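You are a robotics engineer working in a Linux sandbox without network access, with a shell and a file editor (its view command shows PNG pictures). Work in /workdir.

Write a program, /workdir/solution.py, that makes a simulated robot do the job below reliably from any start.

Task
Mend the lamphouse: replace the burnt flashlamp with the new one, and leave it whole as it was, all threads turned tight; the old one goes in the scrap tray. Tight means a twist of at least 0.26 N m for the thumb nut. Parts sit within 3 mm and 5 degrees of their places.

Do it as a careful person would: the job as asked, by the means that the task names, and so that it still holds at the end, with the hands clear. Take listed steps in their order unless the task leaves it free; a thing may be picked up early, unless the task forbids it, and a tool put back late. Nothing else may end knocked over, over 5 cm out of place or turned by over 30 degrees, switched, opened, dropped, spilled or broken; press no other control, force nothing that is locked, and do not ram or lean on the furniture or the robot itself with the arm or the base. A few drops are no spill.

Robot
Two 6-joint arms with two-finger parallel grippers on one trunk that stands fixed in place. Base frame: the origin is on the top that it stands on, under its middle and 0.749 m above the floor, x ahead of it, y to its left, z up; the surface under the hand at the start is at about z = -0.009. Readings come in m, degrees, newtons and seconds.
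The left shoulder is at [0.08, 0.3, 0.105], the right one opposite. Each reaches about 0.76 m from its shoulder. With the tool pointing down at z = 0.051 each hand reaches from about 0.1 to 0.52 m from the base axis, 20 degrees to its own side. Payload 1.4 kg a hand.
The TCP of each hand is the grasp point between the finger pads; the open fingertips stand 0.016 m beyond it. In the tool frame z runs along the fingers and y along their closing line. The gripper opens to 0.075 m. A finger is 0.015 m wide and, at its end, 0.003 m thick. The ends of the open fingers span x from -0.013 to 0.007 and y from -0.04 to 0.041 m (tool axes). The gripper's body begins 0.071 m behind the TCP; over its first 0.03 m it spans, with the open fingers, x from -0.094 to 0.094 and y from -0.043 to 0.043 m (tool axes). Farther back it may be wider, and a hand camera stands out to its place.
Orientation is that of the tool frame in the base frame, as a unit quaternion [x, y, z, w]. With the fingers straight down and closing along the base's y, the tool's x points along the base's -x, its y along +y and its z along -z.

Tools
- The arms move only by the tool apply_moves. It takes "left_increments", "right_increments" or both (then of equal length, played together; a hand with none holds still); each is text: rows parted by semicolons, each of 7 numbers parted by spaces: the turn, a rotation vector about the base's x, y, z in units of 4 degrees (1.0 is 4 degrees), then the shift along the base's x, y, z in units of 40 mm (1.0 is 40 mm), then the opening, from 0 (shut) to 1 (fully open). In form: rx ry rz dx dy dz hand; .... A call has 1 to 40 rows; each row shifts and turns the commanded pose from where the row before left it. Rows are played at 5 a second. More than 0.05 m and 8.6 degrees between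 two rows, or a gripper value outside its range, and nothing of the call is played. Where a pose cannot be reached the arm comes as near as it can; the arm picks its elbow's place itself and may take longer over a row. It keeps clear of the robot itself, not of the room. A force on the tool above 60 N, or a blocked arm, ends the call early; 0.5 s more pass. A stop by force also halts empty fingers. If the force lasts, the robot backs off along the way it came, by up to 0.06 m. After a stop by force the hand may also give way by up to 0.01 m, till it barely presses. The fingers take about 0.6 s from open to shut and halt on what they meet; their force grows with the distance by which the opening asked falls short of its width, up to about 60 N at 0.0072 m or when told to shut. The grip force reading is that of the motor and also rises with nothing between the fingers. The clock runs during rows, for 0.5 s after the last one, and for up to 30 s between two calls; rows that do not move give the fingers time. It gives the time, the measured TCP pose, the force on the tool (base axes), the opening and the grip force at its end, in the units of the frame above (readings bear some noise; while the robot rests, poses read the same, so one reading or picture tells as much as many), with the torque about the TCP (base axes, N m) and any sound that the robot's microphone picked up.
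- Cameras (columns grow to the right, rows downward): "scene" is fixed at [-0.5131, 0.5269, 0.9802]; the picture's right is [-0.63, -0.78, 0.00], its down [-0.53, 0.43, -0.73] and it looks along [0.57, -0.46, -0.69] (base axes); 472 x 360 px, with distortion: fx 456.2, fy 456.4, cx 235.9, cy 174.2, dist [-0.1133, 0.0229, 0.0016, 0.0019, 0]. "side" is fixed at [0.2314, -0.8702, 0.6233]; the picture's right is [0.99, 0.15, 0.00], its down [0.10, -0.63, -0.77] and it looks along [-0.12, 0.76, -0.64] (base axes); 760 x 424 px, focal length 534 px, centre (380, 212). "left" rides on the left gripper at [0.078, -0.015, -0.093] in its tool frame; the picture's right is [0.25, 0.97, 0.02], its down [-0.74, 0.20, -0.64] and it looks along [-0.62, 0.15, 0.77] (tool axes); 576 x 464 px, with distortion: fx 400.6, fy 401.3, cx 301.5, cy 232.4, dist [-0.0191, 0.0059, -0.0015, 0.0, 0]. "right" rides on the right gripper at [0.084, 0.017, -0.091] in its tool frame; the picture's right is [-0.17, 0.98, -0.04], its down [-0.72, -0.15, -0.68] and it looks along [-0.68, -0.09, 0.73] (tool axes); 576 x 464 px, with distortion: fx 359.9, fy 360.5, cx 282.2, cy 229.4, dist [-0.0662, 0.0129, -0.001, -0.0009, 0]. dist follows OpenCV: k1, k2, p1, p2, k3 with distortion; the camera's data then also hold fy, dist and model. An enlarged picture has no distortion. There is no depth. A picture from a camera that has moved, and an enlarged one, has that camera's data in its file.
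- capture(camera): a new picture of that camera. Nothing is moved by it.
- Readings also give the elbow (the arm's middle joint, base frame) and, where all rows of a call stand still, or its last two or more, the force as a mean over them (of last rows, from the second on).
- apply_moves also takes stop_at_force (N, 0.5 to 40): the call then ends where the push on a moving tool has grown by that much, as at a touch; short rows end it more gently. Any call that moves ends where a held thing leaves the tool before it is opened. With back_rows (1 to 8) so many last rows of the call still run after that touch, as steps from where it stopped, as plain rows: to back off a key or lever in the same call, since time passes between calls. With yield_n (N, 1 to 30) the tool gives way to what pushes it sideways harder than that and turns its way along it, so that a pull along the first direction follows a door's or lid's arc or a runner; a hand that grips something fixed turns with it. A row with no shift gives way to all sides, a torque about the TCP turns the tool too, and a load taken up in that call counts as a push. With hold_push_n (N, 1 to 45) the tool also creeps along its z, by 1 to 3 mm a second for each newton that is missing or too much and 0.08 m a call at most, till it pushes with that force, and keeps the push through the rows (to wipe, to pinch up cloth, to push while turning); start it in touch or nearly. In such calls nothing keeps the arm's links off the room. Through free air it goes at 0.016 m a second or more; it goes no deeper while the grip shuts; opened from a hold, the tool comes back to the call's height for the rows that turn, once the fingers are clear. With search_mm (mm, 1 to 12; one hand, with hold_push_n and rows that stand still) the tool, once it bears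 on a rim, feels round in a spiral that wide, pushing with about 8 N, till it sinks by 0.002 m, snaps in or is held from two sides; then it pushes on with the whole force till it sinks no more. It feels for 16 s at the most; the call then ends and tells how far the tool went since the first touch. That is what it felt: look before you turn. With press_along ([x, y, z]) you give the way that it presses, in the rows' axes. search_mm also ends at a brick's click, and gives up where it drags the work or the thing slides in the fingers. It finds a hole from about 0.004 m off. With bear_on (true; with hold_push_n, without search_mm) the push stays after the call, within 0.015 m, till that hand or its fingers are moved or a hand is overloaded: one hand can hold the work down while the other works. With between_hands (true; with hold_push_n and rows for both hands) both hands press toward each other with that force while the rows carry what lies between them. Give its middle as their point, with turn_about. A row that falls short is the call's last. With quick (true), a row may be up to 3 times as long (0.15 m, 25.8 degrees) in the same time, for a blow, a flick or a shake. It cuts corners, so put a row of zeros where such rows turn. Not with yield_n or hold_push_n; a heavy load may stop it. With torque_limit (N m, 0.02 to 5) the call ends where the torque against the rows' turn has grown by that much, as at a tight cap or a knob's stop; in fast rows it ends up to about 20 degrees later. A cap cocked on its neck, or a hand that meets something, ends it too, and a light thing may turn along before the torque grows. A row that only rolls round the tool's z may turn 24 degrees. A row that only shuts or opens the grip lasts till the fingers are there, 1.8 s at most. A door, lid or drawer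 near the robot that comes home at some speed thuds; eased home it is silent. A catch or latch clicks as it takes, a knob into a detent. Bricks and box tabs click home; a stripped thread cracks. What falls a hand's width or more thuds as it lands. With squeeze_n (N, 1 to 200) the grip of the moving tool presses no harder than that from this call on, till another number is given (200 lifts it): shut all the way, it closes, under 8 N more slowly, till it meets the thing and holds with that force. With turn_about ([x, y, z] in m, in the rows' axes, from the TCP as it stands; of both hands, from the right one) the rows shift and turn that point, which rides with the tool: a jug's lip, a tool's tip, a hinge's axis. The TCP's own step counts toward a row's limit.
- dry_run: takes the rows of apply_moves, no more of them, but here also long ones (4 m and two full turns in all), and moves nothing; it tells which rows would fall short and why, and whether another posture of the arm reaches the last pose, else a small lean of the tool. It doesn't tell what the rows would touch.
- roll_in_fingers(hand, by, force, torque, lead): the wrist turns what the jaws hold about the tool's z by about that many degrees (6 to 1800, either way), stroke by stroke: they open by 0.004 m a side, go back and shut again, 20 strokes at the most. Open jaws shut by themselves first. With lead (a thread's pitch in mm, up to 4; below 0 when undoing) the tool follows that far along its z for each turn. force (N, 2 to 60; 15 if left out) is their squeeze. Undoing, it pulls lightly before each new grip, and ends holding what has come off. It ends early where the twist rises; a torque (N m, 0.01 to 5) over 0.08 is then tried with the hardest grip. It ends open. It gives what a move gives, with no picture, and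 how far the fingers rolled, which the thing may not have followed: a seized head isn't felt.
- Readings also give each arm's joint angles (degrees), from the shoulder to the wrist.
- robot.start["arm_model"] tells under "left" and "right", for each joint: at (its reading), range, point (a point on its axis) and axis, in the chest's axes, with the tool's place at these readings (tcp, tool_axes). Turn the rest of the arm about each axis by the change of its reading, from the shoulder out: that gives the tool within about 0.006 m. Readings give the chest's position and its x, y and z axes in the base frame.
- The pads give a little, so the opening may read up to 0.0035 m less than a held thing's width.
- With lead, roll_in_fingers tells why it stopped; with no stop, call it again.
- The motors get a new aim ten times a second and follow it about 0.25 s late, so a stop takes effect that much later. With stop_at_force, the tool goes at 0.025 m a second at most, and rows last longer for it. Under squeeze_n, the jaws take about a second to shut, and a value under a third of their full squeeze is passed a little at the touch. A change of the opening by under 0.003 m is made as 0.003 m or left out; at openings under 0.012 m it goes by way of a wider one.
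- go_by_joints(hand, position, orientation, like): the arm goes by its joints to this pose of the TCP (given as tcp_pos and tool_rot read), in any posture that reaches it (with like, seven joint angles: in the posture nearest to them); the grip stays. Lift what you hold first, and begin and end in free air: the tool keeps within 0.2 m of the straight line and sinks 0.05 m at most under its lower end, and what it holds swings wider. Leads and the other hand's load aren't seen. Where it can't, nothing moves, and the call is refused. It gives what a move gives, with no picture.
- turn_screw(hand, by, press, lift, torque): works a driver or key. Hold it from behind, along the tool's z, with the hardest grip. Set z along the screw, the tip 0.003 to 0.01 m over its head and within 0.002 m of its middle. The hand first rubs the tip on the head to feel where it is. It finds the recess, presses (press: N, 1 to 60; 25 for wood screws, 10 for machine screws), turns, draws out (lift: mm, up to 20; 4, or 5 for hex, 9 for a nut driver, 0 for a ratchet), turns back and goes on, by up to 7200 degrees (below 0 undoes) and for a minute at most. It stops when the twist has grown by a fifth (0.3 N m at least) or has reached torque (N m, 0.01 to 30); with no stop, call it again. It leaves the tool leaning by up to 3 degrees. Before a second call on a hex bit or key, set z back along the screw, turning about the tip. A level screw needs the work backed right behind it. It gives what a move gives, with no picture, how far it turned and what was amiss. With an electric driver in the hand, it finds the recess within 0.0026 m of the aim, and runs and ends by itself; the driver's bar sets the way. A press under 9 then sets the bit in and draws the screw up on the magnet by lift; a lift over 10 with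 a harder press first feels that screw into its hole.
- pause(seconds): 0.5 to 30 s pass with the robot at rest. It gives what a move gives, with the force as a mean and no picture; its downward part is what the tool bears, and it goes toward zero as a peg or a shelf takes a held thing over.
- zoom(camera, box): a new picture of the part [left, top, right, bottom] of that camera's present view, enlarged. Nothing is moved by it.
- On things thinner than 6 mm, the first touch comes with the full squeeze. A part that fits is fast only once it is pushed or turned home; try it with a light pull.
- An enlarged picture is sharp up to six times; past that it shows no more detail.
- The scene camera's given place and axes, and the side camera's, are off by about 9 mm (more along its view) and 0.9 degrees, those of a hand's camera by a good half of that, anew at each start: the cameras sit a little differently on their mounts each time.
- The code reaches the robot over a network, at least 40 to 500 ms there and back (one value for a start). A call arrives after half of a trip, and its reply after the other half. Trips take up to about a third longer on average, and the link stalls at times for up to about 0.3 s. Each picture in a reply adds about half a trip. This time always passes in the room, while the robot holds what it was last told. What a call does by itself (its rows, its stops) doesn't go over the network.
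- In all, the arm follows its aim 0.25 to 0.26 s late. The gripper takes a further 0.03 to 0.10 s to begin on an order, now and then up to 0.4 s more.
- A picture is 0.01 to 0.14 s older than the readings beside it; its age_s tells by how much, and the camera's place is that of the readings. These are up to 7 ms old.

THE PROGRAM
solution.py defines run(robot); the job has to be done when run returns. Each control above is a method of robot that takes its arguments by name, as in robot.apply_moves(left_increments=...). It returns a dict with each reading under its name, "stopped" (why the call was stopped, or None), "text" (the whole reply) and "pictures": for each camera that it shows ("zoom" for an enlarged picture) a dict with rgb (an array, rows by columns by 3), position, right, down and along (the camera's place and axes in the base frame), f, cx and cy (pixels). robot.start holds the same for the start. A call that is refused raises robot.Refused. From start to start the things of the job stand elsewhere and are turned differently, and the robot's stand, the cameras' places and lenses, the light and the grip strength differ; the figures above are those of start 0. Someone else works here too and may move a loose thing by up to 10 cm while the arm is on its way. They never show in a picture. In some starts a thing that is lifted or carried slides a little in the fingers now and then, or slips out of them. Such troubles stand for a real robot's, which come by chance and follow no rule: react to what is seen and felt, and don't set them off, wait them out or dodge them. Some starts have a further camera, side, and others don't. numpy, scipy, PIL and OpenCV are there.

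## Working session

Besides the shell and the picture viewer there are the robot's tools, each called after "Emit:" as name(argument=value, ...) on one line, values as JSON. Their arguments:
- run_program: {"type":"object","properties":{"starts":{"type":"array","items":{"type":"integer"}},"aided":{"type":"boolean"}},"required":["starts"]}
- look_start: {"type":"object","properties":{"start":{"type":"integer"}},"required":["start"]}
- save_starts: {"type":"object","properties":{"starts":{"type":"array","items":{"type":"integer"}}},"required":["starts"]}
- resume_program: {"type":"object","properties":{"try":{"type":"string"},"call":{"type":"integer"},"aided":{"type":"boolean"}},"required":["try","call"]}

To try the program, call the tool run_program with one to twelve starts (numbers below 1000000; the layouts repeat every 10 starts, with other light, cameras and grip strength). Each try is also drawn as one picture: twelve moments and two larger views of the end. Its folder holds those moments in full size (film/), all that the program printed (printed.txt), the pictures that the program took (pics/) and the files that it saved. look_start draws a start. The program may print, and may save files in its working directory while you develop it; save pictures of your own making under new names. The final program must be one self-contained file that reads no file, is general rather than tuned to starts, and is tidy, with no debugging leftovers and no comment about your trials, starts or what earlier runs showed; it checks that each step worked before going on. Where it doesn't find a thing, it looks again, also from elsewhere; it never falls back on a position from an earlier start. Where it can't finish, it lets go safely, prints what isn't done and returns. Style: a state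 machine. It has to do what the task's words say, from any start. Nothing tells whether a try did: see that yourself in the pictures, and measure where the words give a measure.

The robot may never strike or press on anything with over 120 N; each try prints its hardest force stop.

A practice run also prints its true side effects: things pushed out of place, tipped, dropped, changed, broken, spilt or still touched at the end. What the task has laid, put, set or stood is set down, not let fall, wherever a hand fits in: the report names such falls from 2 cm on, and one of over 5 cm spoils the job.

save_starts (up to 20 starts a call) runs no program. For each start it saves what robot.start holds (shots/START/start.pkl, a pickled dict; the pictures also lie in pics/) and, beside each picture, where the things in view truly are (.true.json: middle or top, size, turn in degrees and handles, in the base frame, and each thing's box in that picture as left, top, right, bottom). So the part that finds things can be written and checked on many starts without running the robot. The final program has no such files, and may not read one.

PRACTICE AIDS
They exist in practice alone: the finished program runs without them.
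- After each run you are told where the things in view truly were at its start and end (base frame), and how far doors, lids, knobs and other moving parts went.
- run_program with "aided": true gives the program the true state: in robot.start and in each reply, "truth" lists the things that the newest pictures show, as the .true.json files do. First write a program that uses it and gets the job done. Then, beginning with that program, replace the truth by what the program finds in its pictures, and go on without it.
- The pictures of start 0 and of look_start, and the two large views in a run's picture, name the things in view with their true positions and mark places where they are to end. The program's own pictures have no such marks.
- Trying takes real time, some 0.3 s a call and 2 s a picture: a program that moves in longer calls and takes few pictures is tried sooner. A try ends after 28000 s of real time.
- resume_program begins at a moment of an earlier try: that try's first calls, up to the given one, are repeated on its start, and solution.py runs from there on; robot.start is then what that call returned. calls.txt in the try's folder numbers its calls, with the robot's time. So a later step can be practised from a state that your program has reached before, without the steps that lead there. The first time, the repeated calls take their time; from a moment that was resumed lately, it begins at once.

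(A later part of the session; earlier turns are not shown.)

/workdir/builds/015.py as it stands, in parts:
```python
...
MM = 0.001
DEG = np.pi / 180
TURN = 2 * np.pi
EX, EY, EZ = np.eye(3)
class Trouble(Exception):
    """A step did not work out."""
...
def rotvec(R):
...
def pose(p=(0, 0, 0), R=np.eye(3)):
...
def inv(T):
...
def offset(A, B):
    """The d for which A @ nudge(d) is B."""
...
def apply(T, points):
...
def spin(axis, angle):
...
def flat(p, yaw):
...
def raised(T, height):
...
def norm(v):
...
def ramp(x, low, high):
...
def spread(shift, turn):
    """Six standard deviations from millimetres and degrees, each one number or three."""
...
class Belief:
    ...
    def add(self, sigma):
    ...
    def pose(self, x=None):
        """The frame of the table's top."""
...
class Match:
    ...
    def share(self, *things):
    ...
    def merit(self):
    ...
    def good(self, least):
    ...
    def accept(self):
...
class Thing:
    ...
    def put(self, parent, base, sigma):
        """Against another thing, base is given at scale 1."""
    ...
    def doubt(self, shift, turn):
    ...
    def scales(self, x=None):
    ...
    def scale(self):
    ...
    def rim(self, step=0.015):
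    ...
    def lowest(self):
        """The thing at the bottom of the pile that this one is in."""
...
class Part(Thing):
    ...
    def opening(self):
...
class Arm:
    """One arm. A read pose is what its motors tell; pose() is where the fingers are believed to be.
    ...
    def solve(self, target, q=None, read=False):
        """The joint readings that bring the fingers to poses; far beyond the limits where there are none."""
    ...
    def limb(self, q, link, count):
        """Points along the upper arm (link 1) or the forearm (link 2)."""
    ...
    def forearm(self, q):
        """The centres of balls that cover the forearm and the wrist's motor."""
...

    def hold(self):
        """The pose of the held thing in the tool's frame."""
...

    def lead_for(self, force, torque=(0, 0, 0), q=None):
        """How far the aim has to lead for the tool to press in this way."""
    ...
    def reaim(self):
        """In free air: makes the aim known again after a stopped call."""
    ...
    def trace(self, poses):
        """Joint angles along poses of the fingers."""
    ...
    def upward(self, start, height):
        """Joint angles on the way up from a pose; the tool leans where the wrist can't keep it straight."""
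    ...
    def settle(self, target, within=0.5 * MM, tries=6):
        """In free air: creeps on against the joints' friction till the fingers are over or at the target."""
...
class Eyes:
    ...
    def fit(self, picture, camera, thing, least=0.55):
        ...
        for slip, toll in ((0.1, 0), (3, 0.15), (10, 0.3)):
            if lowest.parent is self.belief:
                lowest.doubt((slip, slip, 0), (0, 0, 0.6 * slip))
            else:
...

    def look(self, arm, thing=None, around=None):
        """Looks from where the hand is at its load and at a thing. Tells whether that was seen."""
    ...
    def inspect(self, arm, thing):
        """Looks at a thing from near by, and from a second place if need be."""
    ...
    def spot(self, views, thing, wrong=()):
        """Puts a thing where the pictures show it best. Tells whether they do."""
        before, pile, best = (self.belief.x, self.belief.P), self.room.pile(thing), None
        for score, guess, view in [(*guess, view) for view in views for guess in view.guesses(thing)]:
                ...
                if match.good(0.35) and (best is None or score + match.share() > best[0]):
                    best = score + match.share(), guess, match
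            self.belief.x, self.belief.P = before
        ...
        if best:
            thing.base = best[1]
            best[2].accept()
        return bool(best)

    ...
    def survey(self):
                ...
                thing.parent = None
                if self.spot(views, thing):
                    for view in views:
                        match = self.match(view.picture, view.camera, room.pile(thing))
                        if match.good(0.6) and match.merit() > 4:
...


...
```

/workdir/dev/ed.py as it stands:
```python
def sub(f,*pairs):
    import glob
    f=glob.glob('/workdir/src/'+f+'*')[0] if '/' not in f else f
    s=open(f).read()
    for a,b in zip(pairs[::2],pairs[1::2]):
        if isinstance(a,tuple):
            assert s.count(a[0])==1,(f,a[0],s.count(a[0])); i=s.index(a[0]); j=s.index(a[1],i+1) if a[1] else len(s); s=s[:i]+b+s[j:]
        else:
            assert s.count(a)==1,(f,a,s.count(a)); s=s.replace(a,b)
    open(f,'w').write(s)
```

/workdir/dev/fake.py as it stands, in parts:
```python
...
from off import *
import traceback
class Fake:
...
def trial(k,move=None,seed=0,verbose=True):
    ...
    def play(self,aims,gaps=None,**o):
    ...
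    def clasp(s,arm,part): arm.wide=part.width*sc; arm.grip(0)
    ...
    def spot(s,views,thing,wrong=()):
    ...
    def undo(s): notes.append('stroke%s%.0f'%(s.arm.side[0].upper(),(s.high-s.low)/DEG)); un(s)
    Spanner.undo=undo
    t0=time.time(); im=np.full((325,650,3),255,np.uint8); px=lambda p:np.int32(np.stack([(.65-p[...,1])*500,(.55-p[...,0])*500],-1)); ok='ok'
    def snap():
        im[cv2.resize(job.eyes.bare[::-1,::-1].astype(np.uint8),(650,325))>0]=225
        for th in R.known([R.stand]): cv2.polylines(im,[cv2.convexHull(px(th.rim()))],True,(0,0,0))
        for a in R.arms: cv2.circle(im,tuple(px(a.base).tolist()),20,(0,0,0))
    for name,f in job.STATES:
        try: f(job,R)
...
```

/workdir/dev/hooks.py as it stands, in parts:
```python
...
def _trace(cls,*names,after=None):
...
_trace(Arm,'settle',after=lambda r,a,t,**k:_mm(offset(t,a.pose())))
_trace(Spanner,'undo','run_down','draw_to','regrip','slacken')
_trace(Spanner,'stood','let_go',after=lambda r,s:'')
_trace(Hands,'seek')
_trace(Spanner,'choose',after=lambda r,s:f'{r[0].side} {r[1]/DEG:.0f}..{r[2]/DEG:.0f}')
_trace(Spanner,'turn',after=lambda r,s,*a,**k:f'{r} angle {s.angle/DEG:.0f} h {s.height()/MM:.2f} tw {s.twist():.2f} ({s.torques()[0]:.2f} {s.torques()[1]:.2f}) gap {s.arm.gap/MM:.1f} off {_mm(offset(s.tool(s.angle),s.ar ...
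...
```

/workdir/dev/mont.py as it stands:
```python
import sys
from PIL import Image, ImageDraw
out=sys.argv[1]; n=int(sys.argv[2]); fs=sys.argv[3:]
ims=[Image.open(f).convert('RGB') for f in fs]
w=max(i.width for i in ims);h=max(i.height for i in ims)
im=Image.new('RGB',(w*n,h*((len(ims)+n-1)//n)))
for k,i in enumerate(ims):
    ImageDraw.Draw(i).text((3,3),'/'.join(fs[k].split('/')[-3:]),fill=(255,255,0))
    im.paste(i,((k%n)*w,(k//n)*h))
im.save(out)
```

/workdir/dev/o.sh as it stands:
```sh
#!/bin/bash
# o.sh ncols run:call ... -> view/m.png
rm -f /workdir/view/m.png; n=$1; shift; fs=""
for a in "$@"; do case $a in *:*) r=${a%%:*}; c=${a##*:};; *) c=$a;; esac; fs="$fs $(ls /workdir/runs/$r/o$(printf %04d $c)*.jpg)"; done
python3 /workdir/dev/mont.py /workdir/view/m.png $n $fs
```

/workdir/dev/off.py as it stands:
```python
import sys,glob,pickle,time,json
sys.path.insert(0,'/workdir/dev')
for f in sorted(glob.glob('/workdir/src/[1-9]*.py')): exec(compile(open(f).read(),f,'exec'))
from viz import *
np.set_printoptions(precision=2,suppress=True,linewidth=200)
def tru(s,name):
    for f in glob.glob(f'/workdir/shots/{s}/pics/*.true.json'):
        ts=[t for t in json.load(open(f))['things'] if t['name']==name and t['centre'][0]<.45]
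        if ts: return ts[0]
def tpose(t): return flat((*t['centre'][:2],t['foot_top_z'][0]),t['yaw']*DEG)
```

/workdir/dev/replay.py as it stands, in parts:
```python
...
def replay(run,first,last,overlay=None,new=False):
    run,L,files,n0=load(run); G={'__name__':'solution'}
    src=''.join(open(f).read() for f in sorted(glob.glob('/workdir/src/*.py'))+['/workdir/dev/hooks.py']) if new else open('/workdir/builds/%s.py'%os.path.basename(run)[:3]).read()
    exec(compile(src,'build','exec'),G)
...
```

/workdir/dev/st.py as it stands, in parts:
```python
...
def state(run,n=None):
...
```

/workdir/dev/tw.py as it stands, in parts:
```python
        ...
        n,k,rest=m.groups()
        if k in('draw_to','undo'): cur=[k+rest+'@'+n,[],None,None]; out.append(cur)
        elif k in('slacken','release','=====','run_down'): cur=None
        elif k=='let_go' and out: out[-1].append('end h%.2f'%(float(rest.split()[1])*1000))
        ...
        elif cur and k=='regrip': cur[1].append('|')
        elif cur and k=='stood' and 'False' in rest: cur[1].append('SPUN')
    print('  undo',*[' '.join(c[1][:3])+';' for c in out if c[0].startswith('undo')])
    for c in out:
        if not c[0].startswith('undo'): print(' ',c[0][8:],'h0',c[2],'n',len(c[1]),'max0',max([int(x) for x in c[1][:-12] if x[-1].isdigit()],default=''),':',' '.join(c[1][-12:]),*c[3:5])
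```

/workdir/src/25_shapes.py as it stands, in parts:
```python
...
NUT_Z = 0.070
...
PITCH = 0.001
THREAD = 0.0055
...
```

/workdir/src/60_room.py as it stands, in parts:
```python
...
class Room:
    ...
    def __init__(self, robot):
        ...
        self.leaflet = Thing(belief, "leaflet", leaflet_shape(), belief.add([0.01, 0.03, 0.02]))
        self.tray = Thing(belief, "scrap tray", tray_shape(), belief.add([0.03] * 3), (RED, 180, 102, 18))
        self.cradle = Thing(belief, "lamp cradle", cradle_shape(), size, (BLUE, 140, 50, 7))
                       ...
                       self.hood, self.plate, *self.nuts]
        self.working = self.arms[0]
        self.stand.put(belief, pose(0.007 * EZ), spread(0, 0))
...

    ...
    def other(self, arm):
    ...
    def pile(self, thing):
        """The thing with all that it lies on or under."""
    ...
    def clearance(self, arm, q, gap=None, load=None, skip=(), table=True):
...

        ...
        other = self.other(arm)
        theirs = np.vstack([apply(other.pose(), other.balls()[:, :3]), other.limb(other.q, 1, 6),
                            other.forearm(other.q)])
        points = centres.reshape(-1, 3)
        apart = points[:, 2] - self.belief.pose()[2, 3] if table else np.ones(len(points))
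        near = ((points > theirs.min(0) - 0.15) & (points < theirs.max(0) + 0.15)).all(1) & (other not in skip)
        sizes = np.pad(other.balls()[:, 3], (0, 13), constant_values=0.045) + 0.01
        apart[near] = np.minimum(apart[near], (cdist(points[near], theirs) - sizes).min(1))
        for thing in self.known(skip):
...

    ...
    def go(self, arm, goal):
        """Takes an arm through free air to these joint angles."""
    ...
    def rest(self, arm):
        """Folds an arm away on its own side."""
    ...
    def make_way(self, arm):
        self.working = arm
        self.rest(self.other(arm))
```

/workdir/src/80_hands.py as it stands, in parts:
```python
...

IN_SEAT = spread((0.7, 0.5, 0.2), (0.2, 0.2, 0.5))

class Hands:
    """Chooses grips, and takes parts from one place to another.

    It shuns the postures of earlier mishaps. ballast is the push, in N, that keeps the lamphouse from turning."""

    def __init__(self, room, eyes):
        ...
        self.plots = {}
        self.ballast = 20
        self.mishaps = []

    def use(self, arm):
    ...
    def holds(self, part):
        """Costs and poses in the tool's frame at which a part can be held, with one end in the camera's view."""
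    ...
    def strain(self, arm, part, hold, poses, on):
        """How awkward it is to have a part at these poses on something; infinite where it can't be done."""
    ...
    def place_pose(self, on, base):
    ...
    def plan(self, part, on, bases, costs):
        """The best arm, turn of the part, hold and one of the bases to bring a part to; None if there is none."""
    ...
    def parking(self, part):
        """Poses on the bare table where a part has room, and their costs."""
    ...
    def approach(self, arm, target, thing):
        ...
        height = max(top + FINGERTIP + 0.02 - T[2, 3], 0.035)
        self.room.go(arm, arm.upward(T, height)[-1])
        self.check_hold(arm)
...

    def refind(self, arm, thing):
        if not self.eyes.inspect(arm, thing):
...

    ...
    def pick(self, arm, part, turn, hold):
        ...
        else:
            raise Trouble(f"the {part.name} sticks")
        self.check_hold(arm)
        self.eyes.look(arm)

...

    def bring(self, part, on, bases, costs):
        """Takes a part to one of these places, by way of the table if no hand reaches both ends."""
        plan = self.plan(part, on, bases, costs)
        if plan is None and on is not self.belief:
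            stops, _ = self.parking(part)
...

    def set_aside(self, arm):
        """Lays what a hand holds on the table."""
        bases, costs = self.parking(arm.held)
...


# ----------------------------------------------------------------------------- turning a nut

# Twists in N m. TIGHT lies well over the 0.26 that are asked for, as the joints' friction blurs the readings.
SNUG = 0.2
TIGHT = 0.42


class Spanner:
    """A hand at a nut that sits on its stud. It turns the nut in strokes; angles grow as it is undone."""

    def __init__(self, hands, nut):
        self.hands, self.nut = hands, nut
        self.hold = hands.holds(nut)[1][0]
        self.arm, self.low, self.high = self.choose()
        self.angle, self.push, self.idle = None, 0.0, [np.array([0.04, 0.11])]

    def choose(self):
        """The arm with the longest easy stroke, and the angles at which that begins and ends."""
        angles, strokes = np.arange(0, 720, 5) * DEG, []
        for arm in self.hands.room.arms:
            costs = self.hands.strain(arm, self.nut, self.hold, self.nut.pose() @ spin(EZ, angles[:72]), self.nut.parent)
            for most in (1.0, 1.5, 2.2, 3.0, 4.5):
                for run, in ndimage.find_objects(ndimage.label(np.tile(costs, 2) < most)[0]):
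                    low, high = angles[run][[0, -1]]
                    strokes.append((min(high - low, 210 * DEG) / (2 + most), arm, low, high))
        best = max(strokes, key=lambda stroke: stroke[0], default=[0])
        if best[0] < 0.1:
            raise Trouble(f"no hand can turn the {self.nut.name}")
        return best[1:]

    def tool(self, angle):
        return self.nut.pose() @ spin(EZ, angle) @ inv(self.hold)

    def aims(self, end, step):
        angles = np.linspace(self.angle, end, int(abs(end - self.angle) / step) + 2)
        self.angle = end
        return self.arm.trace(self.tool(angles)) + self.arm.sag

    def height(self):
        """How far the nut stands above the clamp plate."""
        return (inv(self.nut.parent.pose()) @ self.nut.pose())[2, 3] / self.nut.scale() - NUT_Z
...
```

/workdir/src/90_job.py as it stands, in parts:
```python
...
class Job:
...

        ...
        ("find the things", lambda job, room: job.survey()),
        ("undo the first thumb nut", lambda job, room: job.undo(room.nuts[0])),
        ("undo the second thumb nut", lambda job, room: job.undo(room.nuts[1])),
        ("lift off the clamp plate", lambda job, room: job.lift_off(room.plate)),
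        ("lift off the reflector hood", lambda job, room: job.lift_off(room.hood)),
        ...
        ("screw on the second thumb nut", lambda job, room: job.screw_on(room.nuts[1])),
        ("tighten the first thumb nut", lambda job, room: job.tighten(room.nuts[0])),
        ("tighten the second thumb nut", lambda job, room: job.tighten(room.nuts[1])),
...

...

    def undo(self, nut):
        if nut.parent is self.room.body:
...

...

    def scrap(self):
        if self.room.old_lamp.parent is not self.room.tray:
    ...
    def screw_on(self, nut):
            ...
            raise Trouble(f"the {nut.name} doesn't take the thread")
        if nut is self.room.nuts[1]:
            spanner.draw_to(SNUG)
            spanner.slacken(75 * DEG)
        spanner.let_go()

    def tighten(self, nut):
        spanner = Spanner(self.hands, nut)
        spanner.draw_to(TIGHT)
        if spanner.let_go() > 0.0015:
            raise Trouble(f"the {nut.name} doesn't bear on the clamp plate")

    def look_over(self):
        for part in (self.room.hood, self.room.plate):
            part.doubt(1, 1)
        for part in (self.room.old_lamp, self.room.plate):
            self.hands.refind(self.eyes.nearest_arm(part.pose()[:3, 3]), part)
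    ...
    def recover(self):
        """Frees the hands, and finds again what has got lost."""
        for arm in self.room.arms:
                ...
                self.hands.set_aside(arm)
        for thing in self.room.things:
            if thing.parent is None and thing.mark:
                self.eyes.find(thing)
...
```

View /workdir/view/m.png

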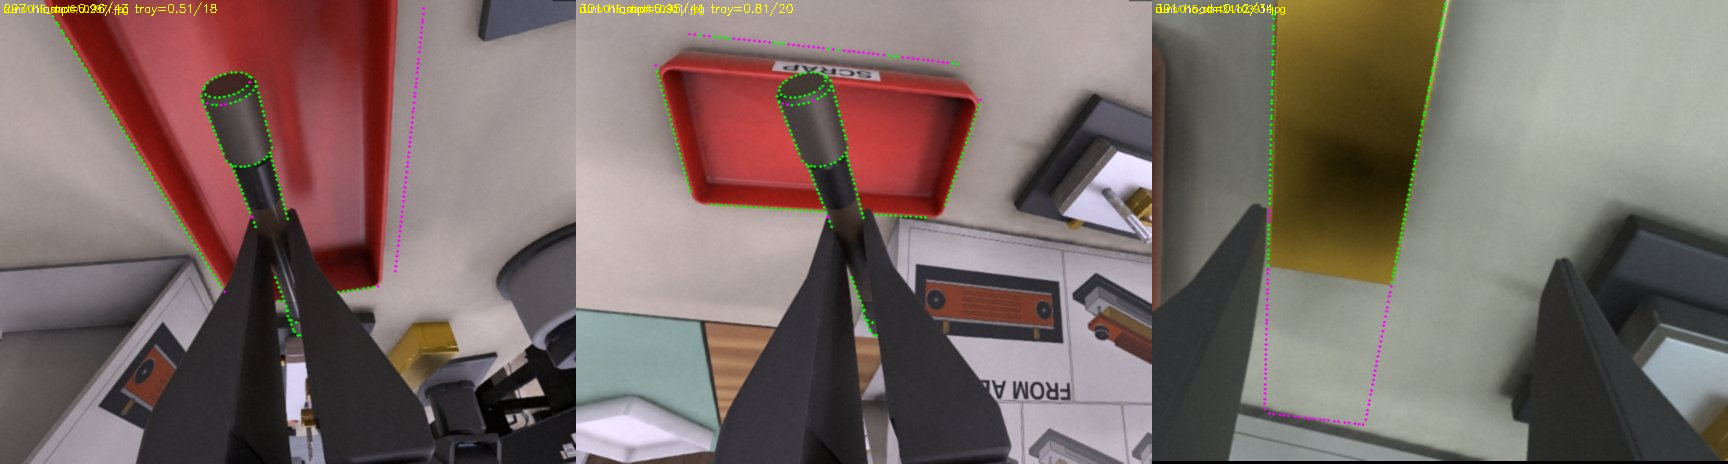

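```bash
cd /workdir/dev && cat > /tmp/a.py <<'E'
import sys; sys.path.insert(0,'/workdir/dev')
from off import *
print([(k,*[int(round(v*1000)) for v in tru(k,'scrap tray')['size']]) for k in range(20) if tru(k,'scrap tray')])
E
python3 /tmp/a.py; cat st.py | head -20; grep -E "tray" ../runs/015_start6/dbg.txt | head -12 | cut -c1-120
```

```text
[(0, 171, 93, 27), (1, 170, 94, 27), (2, 173, 96, 26), (3, 179, 98, 28), (5, 178, 95, 28), (6, 177, 93, 28), (7, 167, 95, 28), (8, 177, 93, 28), (9, 170, 96, 27), (10, 171, 93, 27), (11, 170, 94, 27), (12, 173, 96, 26), (13, 179, 98, 28), (15, 178, 95, 28), (16, 177, 93, 28), (17, 167, 95, 28), (18, 177, 93, 28), (19, 170, 96, 27)]
from replay import *
np.set_printoptions(precision=2,suppress=True,linewidth=200)
def state(run,n=None):
    run=glob.glob('/workdir/runs/'+run)[0]; G={'__name__':'solution'}; exec(compile(open('/workdir/builds/%s.py'%os.path.basename(run)[:3]).read(),'build','exec'),G)
    sts=sorted(int(re.search(r'state(\d+)',f).group(1)) for f in glob.glob(run+'/state*.pkl')); st=max(s for s in sts if n is None or s<=n)
    return G,G['load_state'](None,open(f'{run}/state{st}.pkl','rb').read())
if __name__=='__main__':
  for r in sys.argv[2:]:
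    G,job=state(r,int(sys.argv[1])); B=job.room.belief; a=job.room.arms[0]; U=G['spread'](1,1); D=np.pi/180; np.set_printoptions(precision=1)
    print(r,'scale %.3f'%job.room.body.scale(),'zero',B.x[a.zero_slot]/D,'gain%',B.x[a.gain_slot]*100,'base',B.x[a.base_slot]/U,'tool',B.x[a.tool_slot]/U,'cam',B.x[a.camera.slot]/U)
[18 22s]   ~fit scene 0.82 z=1.2 d=20.9mm/3.9 | tray=0.82/9
[18 22s]  spot scrap_tray -> True (array([ 189.5, -162.3,   -4.6]), -94)
[18 22s]  ~fit scene 0.83 z=0.4 d=0.9mm/0.0 | tray=0.83/9
[24 38s]   ~fit left 0.20 z=1.2 d=3.4mm/0.5 | tray=0.20/3
[24 38s]  inspect R scrap_tray
[29 51s]   ~fit right 0.82 z=1.4 d=3.2mm/1.0 | tray=0.82/20
[30 51s]   ~fit right 0.80 z=0.4 d=0.2mm/0.0 | tray=0.80/20
[36 61s] ERR aflet [11  3 -1] tray [ 1  2 -1] radle [ 0  1 -1] house [ 3  1 -1] hlamp [ 1  0 -1] hood [ 3  1 -1] plate [
[44 72s]    ~fit left 0.67 z=1.2 d=0.6mm/0.0 | tray=0.67/2
[48 76s]    ~fit left 0.64 z=2.0 d=1.0mm/0.4 | tray=0.64/9
[131 226s] ERR aflet [10  2 -2] tray [ 0  1 -2] radle [-1  0 -2] house [ 2  0 -1] hlamp [ 0 -1 -1] hood [ 2  0 -1] plate
[201 349s] ERR aflet [10  1 -2] tray [ 0  0 -2] radle [ 0  0 -2] house [ 3 -1 -1] hlamp [ 1 -1 -1] hood [ 3 -1 -1] plate
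```

```bash
cd /workdir/dev && cat > /tmp/a.py <<'E'
import sys; sys.path.insert(0,'/workdir/dev')
from st import *
for r in sorted(glob.glob('/workdir/runs/01[45]*')):
    o=[]
    for n in (60,270,2000):
        G,job=state(os.path.basename(r),n); o.append((job.room.tray.scales()*(174,95,27)).round(0))
    print(os.path.basename(r),*o)
E
python3 /tmp/a.py; grep -E "tray=" ../runs/015_start6/dbg.txt | sed -n 8,14p | cut -c1-120; cd ..; rm -f view/m.png; dev/o.sh 3 015_start6:29 015_start6:30 015_start6:270
```

```text
014_start1 [166.  92.  26.] [167.  92.  27.] [168.  93.  27.]
014_start10 [172.  92.  26.] [172.  92.  25.] [171.  92.  26.]
014_start15 [178.  94.  27.] [178.  94.  26.] [177.  94.  26.]
014_start2 [171.  93.  26.] [172.  94.  25.] [171.  95.  25.]
014_start3 [177.  96.  27.] [177.  96.  27.] [177.  97.  26.]
014_start34 [170.  94.  27.] [169.  93.  27.] [170.  95.  25.]
014_start37 [166.  95.  27.] [166.  95.  26.] [166.  95.  26.]
014_start4 [173.  94.  27.] [173.  94.  27.] [171.  94.  26.]
014_start6 [178.  94.  27.] [177.  94.  27.] [176.  93.  27.]
014_start7 [166.  94.  27.] [167.  94.  27.] [167.  94.  26.]
014_start8 [179.  93.  27.] [177.  92.  27.] [177.  92.  27.]
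014_start9 [171.  93.  27.] [170.  93.  26.] [170.  95.  26.]
015_start1 [166.  91.  26.] [167.  92.  27.] [168.  92.  27.]
015_start34 [170.  93.  27.] [170.  93.  27.] [171.  96.  25.]
015_start6 [177. 100.  28.] [177. 100.  28.] [177. 100.  28.]
015_start8 [179.  93.  27.] [176.  92.  27.] [177.  93.  26.]
[270 460s]    ~fit right 0.66 z=0.9 d=0.6mm/0.0 | tray=0.66/9
[278 472s]    ~fit right 0.51 z=1.4 d=0.4mm/0.0 | tray=0.51/2
[297 500s]    ~fit right 0.51 z=0.6 d=0.6mm/0.1 | tray=0.51/18
[297 500s]    ~fit right 0.51 z=0.3 d=1.0mm/0.1 | tray=0.51/18
[297 500s]    ~fit right 0.51 z=0.1 d=1.3mm/0.0 | tray=0.51/18
[298 500s]    ~fit right 0.51 z=0.8 d=0.8mm/0.1 | tray=0.51/19
[298 500s]    ~fit right 0.51 z=0.4 d=1.3mm/0.1 | tray=0.51/19
```

View /workdir/view/m.png

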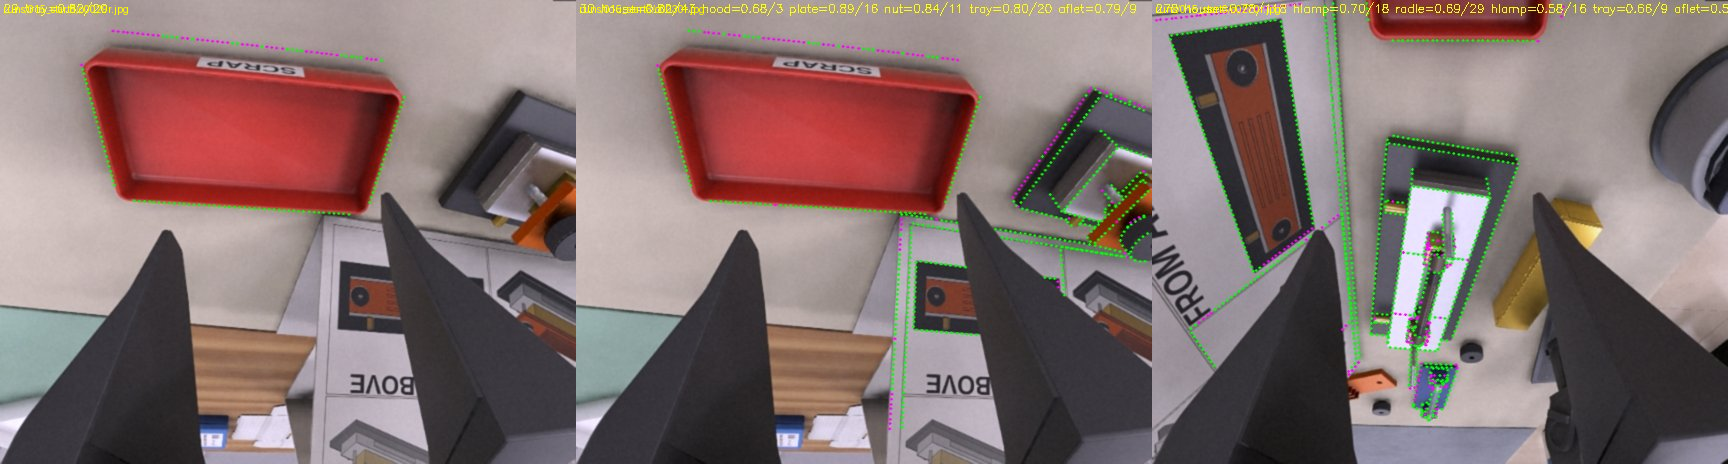

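```bash
cd /workdir
cat > /tmp/e.py <<'E'
exec(open('/workdir/dev/ed.py').read())
sub('60','belief.add([0.03] * 3)','belief.add([0.025, 0.018, 0.02])',
 ('        theirs = np.vstack([apply(other.pose()','        points = centres'),'        theirs, sizes = other.bulk(other.q)\n',
 '        sizes = np.pad(other.balls()[:, 3], (0, 13), constant_values=0.045) + 0.01\n','',
 '(cdist(points[near], theirs) - sizes).min(1))','(cdist(points[near], theirs) - sizes).min(1) - 0.01)')
sub('50','''    def hold(self):''','''    def bulk(self, q, gap=None):
        """The centres and radii of balls that cover the hand and the arm."""
        balls = self.balls(gap)
        centres = np.concatenate([apply(self.pose(q=q), balls[:, :3]), self.limb(q, 1, 6), self.forearm(q)], -2)
        return centres, np.pad(balls[:, 3], (0, 13), constant_values=0.045)

    def hold(self):''')
sub('70','''            if lowest.parent is self.belief:
                lowest.doubt((slip''','''            if lowest is self.room.tray:
                self.belief.loosen(lowest.size, [0.004 * slip, 0.004 * slip, 0])
            if lowest.parent is self.belief:
                lowest.doubt((slip''',
 '''shows it best. Tells whether they do."""''' if 0 else '''Tells whether they do."""
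        before, pile''','''Gives the view that does, or None."""
        before, pile''',
 'best = score + match.share(), guess, match','best = score + match.share(), guess, match, view',
 '''            thing.base = best[1]
            best[2].accept()
        return bool(best)''','''            _, thing.base, match, view = best
            match.accept()
            return view
        return None''',
 ('                if self.spot(views, thing):\n                    for view','            for view in views:\n                self.bare'),
 '''                first = self.spot(views, thing)
                for view in [view for view in views if first and view is not first]:
                    match = self.match(view.picture, view.camera, room.pile(thing))
                    if match.good(0.6) and match.merit() > 4:
                        match.accept()
''')
sub('80',
 '''another.

    It shuns the postures of earlier mishaps. ballast is the push, in N, that keeps the lamphouse from turning."""''','''another. It shuns the postures of earlier mishaps."""''',
 '        self.ballast = 20\n','',
 ('        self.room.go(arm, arm.upward(T, height)[-1])','    def refind'),'''        over = arm.upward(T, height)[-1]
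        self.room.go(arm, over)
        self.check_hold(arm)
        seen = not thing or self.eyes.look(arm, thing) or self.eyes.look(arm, thing, thing.rim())
        if not seen:
            self.refind(arm, thing)
        if norm((target() - T)[:2, 3]) > 0.015 or abs(offset(T, target())[5]) > 8 * DEG:
            raise Trouble("the aim has moved")
        if not seen:
            self.room.make_way(arm)
            self.room.go(arm, over)

''',
 '''        else:
            raise Trouble(f"the {part.name} sticks")''','''        else:
            part.put(*part.haunts[0], spread(2, 2))
            self.release(arm, part)
            raise Trouble(f"the {part.name} sticks")''',
 ('    def bring(self','        plan = self.plan(part, on, bases, costs)\n        if plan is None and'),'''    def deliver(self, arm, on, bases, costs):
        """Puts what a hand holds at one of these places. Tells whether it reaches any."""
        costs = costs + self.strain(arm, arm.held, arm.hold(), self.place_pose(on, bases), on)
        if costs.min() < LAST_RESORT:
            self.place(arm, on, bases[costs.argmin()])
        return costs.min() < LAST_RESORT

    def set_aside(self, arm):
        if not self.deliver(arm, self.belief, *self.parking(arm.held)):
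            raise Trouble(f"the {arm.name} reaches no place for the {arm.held.name}")

    def bring(self, part, on, bases, costs):
        """Takes a part to one of these places, by way of the table if no hand reaches both ends."""
        if part.parent in self.room.arms:
            if self.deliver(part.parent, on, bases, costs):
                return
            self.set_aside(part.parent)
''',
 'IN_SEAT = spread','LAST_RESORT = 30\nIN_SEAT = spread',
 ('''    def set_aside(self, arm):
        """Lays''',None),'\n')
open('/workdir/src/85_spanner.py','w').write('''# ----------------------------------------------------------------------------- turning a nut

# Twists in N m. TIGHT lies well over the 0.26 that are asked for, as the joints' friction blurs the readings.
SNUG = 0.18
TIGHT = 0.42
ANGLES = np.arange(0, 360, 5) * DEG


def best_stroke(costs, enough):
    """The worth, beginning and end of a long and easy stroke, given the cost of each of the ANGLES."""
    strokes = [(0, 0, 0)]
    for most in (1.0, 1.5, 2.2, 3.0, 4.5, 6.5, 9.0):
        for run, in ndimage.find_objects(ndimage.label(np.tile(costs, 2) < most)[0]):
            low, high = run.start * ANGLES[1], (run.stop - 1) * ANGLES[1]
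            strokes.append((min(high - low, enough) / (2 + most), low, high))
    return max(strokes, key=lambda stroke: (round(stroke[0], 6), stroke[2] - stroke[1]))


class Spanner:
    """A hand at a nut that sits on its stud. It turns the nut in strokes; angles grow as it is undone."""

    def __init__(self, hands, nut):
        self.hands, self.room, self.nut = hands, hands.room, nut
        self.hold = hands.holds(nut)[1][0]
        self.costs = {arm: hands.strain(arm, nut, self.hold, nut.pose() @ spin(EZ, ANGLES), self.room.body)
                      for arm in self.room.arms}
        self.choose([(*best_stroke(self.costs[arm], 210 * DEG), arm) for arm in self.room.arms])
        self.angle, self.helper, self.idle = None, None, [np.array([0.04, 0.11])]

    def choose(self, strokes):
        _, self.low, self.high, self.arm, *rest = max(strokes, key=lambda stroke: stroke[0], default=[0] * 4)
        if self.high - self.low < 24 * DEG:
            raise Trouble(f"no hand can turn the {self.nut.name}")
        return rest

    def brace(self, other_nut):
        """Has one hand keep the lamphouse from turning, by the other nut, and finds a stroke beside it."""
        helper, gap, strokes = Spanner(self.hands, other_nut), self.nut.opening() + 0.012, []
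        for arm, mate in (self.room.arms, self.room.arms[::-1]):
            tools = self.tool(ANGLES)
            mine, radii = arm.bulk(arm.solve(np.stack([tools, raised(tools, 0.04)])), gap)
            for k in np.flatnonzero(np.isfinite(helper.costs[mate]))[::2]:
                theirs, sizes = mate.bulk(mate.solve(helper.tool(ANGLES[k])), gap)
                apart = ((cdist(mine.reshape(-1, 3), theirs) - sizes).min(1).reshape(mine.shape[:3]) - radii).min((0, 2))
                costs = self.costs[arm] + helper.costs[mate][k] + 5 * ramp(apart, 0.055, 0.018)
                strokes.append((*best_stroke(np.where(apart > 0.018, costs, np.inf), 70 * DEG), arm, mate, ANGLES[k]))
        helper.arm, angle = self.choose(strokes)
        self.hands.use(self.arm)
        helper.reach(angle)
        self.helper, self.room.bracing = helper, helper.arm

    def tool(self, angle):
        return self.nut.pose() @ spin(EZ, angle) @ inv(self.hold)

    def aims(self, end, step):
        angles = np.linspace(self.angle, end, int(abs(end - self.angle) / step) + 2)
        self.angle = end
        return self.arm.trace(self.tool(angles)) + self.arm.sag

    def height(self):
        """How far the nut stands above the clamp plate."""
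        return (inv(self.room.body.pose()) @ self.nut.pose())[2, 3] / self.nut.scale() - NUT_Z

    def count(self, angle):
        """Believes that the nut has followed its thread for this angle."""
        self.nut.base = raised(self.nut.base, np.clip(PITCH * angle / TURN, -self.height(), THREAD - self.height()))
        self.nut.doubt((0, 0, 0.3 * abs(angle) / TURN), 0)

    def reach(self, angle):
        self.hands.use(self.arm)
        self.hands.straddle(self.arm, self.nut, lambda: self.tool(angle))
        self.angle = angle
        self.hands.clasp(self.arm, self.nut)

    def regrip(self, angle):
        """Opens the fingers, turns back to an angle and shuts them again."""
        arm = self.arm
        arm.play([arm.q + arm.sag], self.nut.opening())
        if arm.adrift:
            arm.reaim()
        arm.play(self.aims(angle, 22 * DEG), quick=True)
        if not self.hands.eyes.look(arm, self.nut) and not self.hands.eyes.look(arm, self.nut):
            raise Trouble(f"the {self.nut.name} isn't seen on its stud")
        arm.settle(self.tool(angle), within=1.2 * MM, tries=2)
        self.hands.clasp(arm, self.nut)

    def wind_up(self, sense):
        """Sees to a grip from which the hand can turn that way, and tells how far it can."""
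        start, end = (self.low, self.high)[::sense]
        if self.angle is None:
            self.reach(start)
        elif sense * (end - self.angle) < 4 * DEG or self.arm.adrift or not self.hands.holding(self.arm, self.nut):
            self.regrip(start)
        return abs(end - self.angle)

    def turn(self, by, push=0.0, **options):
        """Turns the nut while pressing it down with that force. Tells whether the turn was stopped."""
        start, aims = self.angle, self.aims(self.angle + by, 21 * DEG)
        aims = aims + self.arm.lead_for(-push * EZ, q=aims)
        stopped = self.arm.play(np.vstack([aims[1:], aims[-1]]), quick=True, **options)
        if stopped:
            middle = (self.low + self.high) / 2
            self.angle = middle + rotvec(self.arm.pose() @ inv(self.tool(middle)))[2]
        self.count(self.angle - start)
        return stopped

    def check_stand(self, before):
        """Looks whether the lamphouse has stood the twist."""
        self.hands.eyes.look(self.arm, self.room.body)
        if abs(offset(before, self.room.body.pose())[5]) > (8 if self.helper else 2) * DEG:
            self.room.slippery = True
            raise Trouble(f"the lamphouse turns along with the {self.nut.name}")

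    def loosen(self):
        self.wind_up(1)
        before = self.room.body.pose()
        for step in (8 * DEG, 12 * DEG, 20 * DEG):
            self.slacken(step)
            self.check_stand(before)

    def slacken(self, by):
        while by > DEG:
            step = min(self.wind_up(1), by)
            self.turn(step)
            by -= step

    def undo(self):
        """Turns the nut off its thread, and ends holding it above the stud."""
        arm, nut = self.arm, self.nut
        for _ in range(int(14 * TURN / (self.high - self.low))):
            self.turn(self.wind_up(1))
            if self.height() > THREAD - 0.0004 and self.hands.holding(arm, nut):
                on_stud = arm.pose()
                if self.hands.draw_up(arm, 0.004, force=8):
                    nut.base = raised(nut.base, (arm.pose() - on_stud)[2, 3])
                    self.hands.adopt(arm, nut, spin(EZ, self.angle), self.hold)
                    nut.haunts = [(self.room.body, nut.seat)]
                    self.hands.draw_up(arm, nut.entry + 0.002)
                    self.hands.check_hold(arm)
                    return
        raise Trouble(f"the {nut.name} doesn't come off")

    def torques(self):
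        """The twist against tightening, as it is read and as the wrist's lag tells it."""
        return np.array([self.arm.twist, (Arm.STIFFNESS * (self.arm.q - self.arm.aim) * self.arm.axes[:, 2])[5]])

    def twist(self):
        """The twist beyond that of a nut that runs freely."""
        return np.mean(self.torques() - np.median(self.idle, 0))

    def run_down(self, height):
        """Runs the nut down its thread till it stands that high above the clamp plate, or meets resistance."""
        for _ in range(int(11 * TURN / (self.high - self.low))):
            stroke = self.wind_up(-1)
            by = np.clip((self.height() - height) / PITCH * TURN, 2 * DEG, stroke)
            if self.turn(-by, push=2, torque_limit=0.2) or self.height() < height + 0.0001:
                return

    def draw_to(self, wanted):
        """Turns the nut on in small steps till the twist is as wanted, or nearly so where the fingers slip."""
        twists, before = [SNUG], None
        while len(twists) < 100 and (np.array(twists) > 0.28).sum() < 30:
            stroke, bearing_down = self.wind_up(-1), max(twists[-2:]) > 0.1
            before = before if bearing_down and before is not None else self.room.body.pose()
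            self.turn(-min(stroke, (5 if bearing_down else 15) * DEG))
            twists.append(self.twist())
            if twists[-1] > 0.14:
                self.check_stand(before)
            elif not bearing_down:
                self.idle.append(self.torques())
            enough = wanted - 0.09 * ((np.array(twists) > 0.28).sum() > 12)
            if len(twists) > 2 and twists[-1] > enough and twists[-2] > enough - 0.1:
                return
        raise Trouble(f"the {self.nut.name} doesn't get tight")

    def let_go(self):
        """Takes the hands off, and tells how high the nut is seen to stand."""
        self.hands.release(self.arm, self.nut)
        if self.helper:
            self.room.rest(self.arm)
            self.room.bracing = None
            self.helper.let_go()
        self.nut.doubt((0, 0, 0.5), 0)
        if not (not self.helper and self.hands.eyes.look(self.arm, self.nut) or self.hands.eyes.inspect(self.arm, self.nut)):
            raise Trouble(f"the {self.nut.name} isn't seen on its stud")
        return self.height()


''')
sub('60','self.working = self.arms[0]','self.working, self.bracing, self.slippery = self.arms[0], None, False',
 '''        self.rest(self.other(arm))''','''        if self.other(arm) is not self.bracing:
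            self.rest(self.other(arm))''')
sub('90',
 ('        ("undo the first','        ("lift off the clamp'),'''        ("loosen the first thumb nut", lambda job, room: job.loosen(room.nuts[0])),
        ("loosen the second thumb nut", lambda job, room: job.loosen(room.nuts[1])),
        ("take off the second thumb nut", lambda job, room: job.take_off(room.nuts[1])),
        ("take off the first thumb nut", lambda job, room: job.take_off(room.nuts[0])),
''',
 '''        ("tighten the first thumb nut"''','''        ("level the clamp plate", lambda job, room: job.level(room.nuts[1])),
        ("tighten the first thumb nut"''',
 ('    def undo(self, nut)','    def scrap'),'''    def spanner(self, nut):
        """A hand for twisting a nut hard; the other one helps if the lamphouse has proved to slide."""
        spanner = Spanner(self.hands, nut)
        if self.room.slippery:
            spanner.brace(self.room.nuts[nut is self.room.nuts[0]])
        return spanner

    def loosen(self, nut):
        spanner = self.spanner(nut)
        spanner.loosen()
        spanner.let_go()

    def take_off(self, nut):
        if nut.parent is self.room.body:
            Spanner(self.hands, nut).undo()
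        self.lift_off(nut)

    def lift_off(self, part):
        if part.parent is not self.room.belief:
            self.hands.bring(part, self.room.belief, *self.hands.parking(part))

''',
 ('        if nut is self.room.nuts[1]:','        spanner.draw_to(TIGHT)'),'''        spanner.let_go()

    def level(self, nut):
        """Brings a nut to bear and backs it off a little, so that the other one can draw the plate flat."""
        spanner = self.spanner(nut)
        spanner.draw_to(SNUG)
        spanner.slacken(75 * DEG)
        spanner.let_go()

    def tighten(self, nut):
        spanner = self.spanner(nut)
''',
 ('''        """Frees the hands, and finds''','        for thing in self.room.things:\n            if thing.parent is None'),
 '''        """Takes the hands up, and finds again what has got lost. After a second failure, it empties the hands."""
        self.room.bracing = None
        for arm in self.room.arms:
            if arm.held and not self.hands.holding(arm, arm.held):
                self.hands.seek(arm)
            else:
                self.hands.back_off(arm)
            if arm.held and self.failures > 1:
                self.hands.set_aside(arm)
''')
sub('/workdir/dev/hooks.py',"'regrip','slacken')","'regrip','slacken','loosen','brace')","_trace(Spanner,'stood','let_go'","_trace(Spanner,'let_go'","f'{r[0].side} {r[1]/DEG:.0f}..{r[2]/DEG:.0f}'","f'{s.arm.side} {s.low/DEG:.0f}..{s.high/DEG:.0f} {r[1:]}'")
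sub('/workdir/dev/tw.py',"('draw_to','undo')","('draw_to','loosen')","k in('slacken','release'","k=='slacken' and cur and cur[0][0]=='d' or k in('release'","if c[0].startswith('undo')","if c[0].startswith('loosen')","not c[0].startswith('undo')","not c[0].startswith('loosen')","k=='stood' and 'False' in rest","k=='TROUBLE'")
sub('/workdir/dev/fake.py',"    Spanner.undo=undo\n","""    Spanner.undo=undo
    br=Spanner.__dict__.get('_br',Spanner.brace); Spanner._br=br
    def brace(s,n):
        br(s,n); a,ra=s.arm.bulk(s.arm.solve(s.tool(np.linspace(s.low,s.high,9))),.04); b,rb_=s.helper.arm.bulk(s.helper.arm.q)
        notes.append('brace%s%.0f/%.0fmm'%(s.arm.side[0].upper(),(s.high-s.low)/DEG,min((cdist(x,b)-rb_-ra[:,None]).min() for x in a)/MM))
    Spanner.brace=brace; R.slippery=bool(os.environ.get('SLIP'))
""")
E
python3 /tmp/e.py && (cd dev && (SLIP=1 python3 fake.py - 0 1 2 3 4 > /tmp/f1 2>&1 & SLIP=1 python3 fake.py - 5 6 7 8 9 > /tmp/f2 2>&1; wait; cat /tmp/f1 /tmp/f2 | tail -12 | sed -E 's/(plate|hood|hlamp|nut):[LR]-?[0-9]+ //g' | cut -c1-330))
```

```text
  File "/workdir/dev/fake.py", line 64, in trial
    Spanner.brace=brace; R.slippery=bool(os.environ.get('SLIP'))
                                         ^^
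NameError: name 'os' is not defined. Did you mean: 'ov'? Or did you forget to import 'os'?
Traceback (most recent call last):
  File "/workdir/dev/fake.py", line 80, in <module>
    sheet([trial(k%40,mv,k) for k in map(int,sys.argv[2:])],3,'/workdir/view/m.png')
           ~~~~~^^^^^^^^^^^
  File "/workdir/dev/fake.py", line 64, in trial
    Spanner.brace=brace; R.slippery=bool(os.environ.get('SLIP'))
                                         ^^
NameError: name 'os' is not defined. Did you mean: 'ov'? Or did you forget to import 'os'?
```

```bash
cd /workdir && sed -i 's/^import traceback/import traceback,os/' dev/fake.py && cat > dev/fk.sh <<'E'
#!/bin/bash
# fk.sh move : fake on all ten layouts
cd /workdir/dev; python3 fake.py ${1:--} 0 1 2 3 4 > /tmp/f1 2>&1 & python3 fake.py ${1:--} 5 6 7 8 9 > /tmp/f2 2>&1; wait; cat /tmp/f1 /tmp/f2 | tail -12 | sed -E 's/(plate|hood|hlamp|nut):[LR]-?[0-9]+ ?//g' | cut -c1-${W:-300}
E
chmod +x dev/fk.sh; SLIP=1 dev/fk.sh
```

```text
  File "/workdir/dev/fake.py", line 17, in trial
    rb=Fake(k); job=Job(rb); R=job.room; B=R.belief; L,sc=layout(k); B.x[R.body.size]=sc-1; B.random=np.random.default_rng(seed); rng=B.random
                                                          ~~~~~~^^^
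  File "/workdir/dev/fake.py", line 13, in layout
    L[n]=flat((*t['centre'][:2],0),(wrap(t['yaw']*DEG+np.pi/2,np.pi)-np.pi/2))
                ~^^^^^^^^^^
TypeError: 'NoneType' object is not subscriptable
5 None 5 ok sim 1135s cpu 45s clear 10 rows 1854 braceL55/27mm braceR50/30mm strokeL240 strokeL250 route left c=16 rows=25 2.1s braceR50/30mm braceL55/27mm braceR50/30mm braceL55/27mm
6 None 6 ok sim 1101s cpu 43s clear 7 rows 1755 braceL45/66mm braceR60/39mm strokeL240 strokeL250 braceR55/50mm braceL60/44mm braceR55/50mm braceL45/66mm
7 None 7 ok sim 1108s cpu 43s clear 0 rows 1742 braceL80/18mm braceR60/19mm strokeL185 route left c=0 rows=31 0.7s strokeL255 route right c=15 rows=26 2.9s braceR60/19mm braceL80/18mm braceR60/19mm braceL80/18mm
8 None 8 ok sim 1136s cpu 41s clear 11 rows 1821 braceL60/45mm braceR50/46mm strokeL235 strokeL245 braceR50/46mm braceL60/45mm braceR50/46mm braceL60/45mm
9 None 9 ok sim 1141s cpu 35s clear 7 rows 1848 braceL60/55mm braceR50/63mm strokeL245 strokeL250 braceR50/63mm braceL50/65mm braceR50/63mm braceL50/65mm
```

```bash
cd /workdir && sed -i 's/ 0 1 2 3 4 > / 0 1 2 3 > /' dev/fk.sh && grep " ok\|FAIL" /tmp/f1 | sed -E 's/(plate|hood|hlamp|nut):[LR]-?[0-9]+ ?//g' | cut -c1-200; cat > dev/slip.py <<'E'
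_sv=Job.survey
def _sv2(self): _sv(self); self.room.slippery=True
Job.survey=_sv2
E
python3 dev/build.py dev/hooks.py dev/slip.py Job.TRIES=3
```

```text
0 None 0 ok sim 1105s cpu 48s clear 11 rows 1804 braceL60/53mm braceR60/39mm strokeR250 strokeL210 braceR75/33mm braceL60/51mm braceR75/33mm braceL55/54mm
1 None 1 FAIL loosen the second thumb nut: no hand can turn the second thumb nut sim 117s cpu 6s clear 4 rows 329 braceL35/32mm route left c=4 rows=14 0.3s
2 None 2 ok sim 1198s cpu 50s clear 7 rows 2015 braceL40/54mm braceR50/51mm strokeR250 strokeL190 braceR40/53mm braceL40/51mm braceR60/45mm braceL45/47mm
3 None 3 ok sim 1120s cpu 51s clear 9 rows 1837 braceL75/37mm braceR60/54mm strokeL200 strokeL260 braceR60/54mm braceL70/38mm braceR60/54mm braceL75/37mm
built for run 16
```

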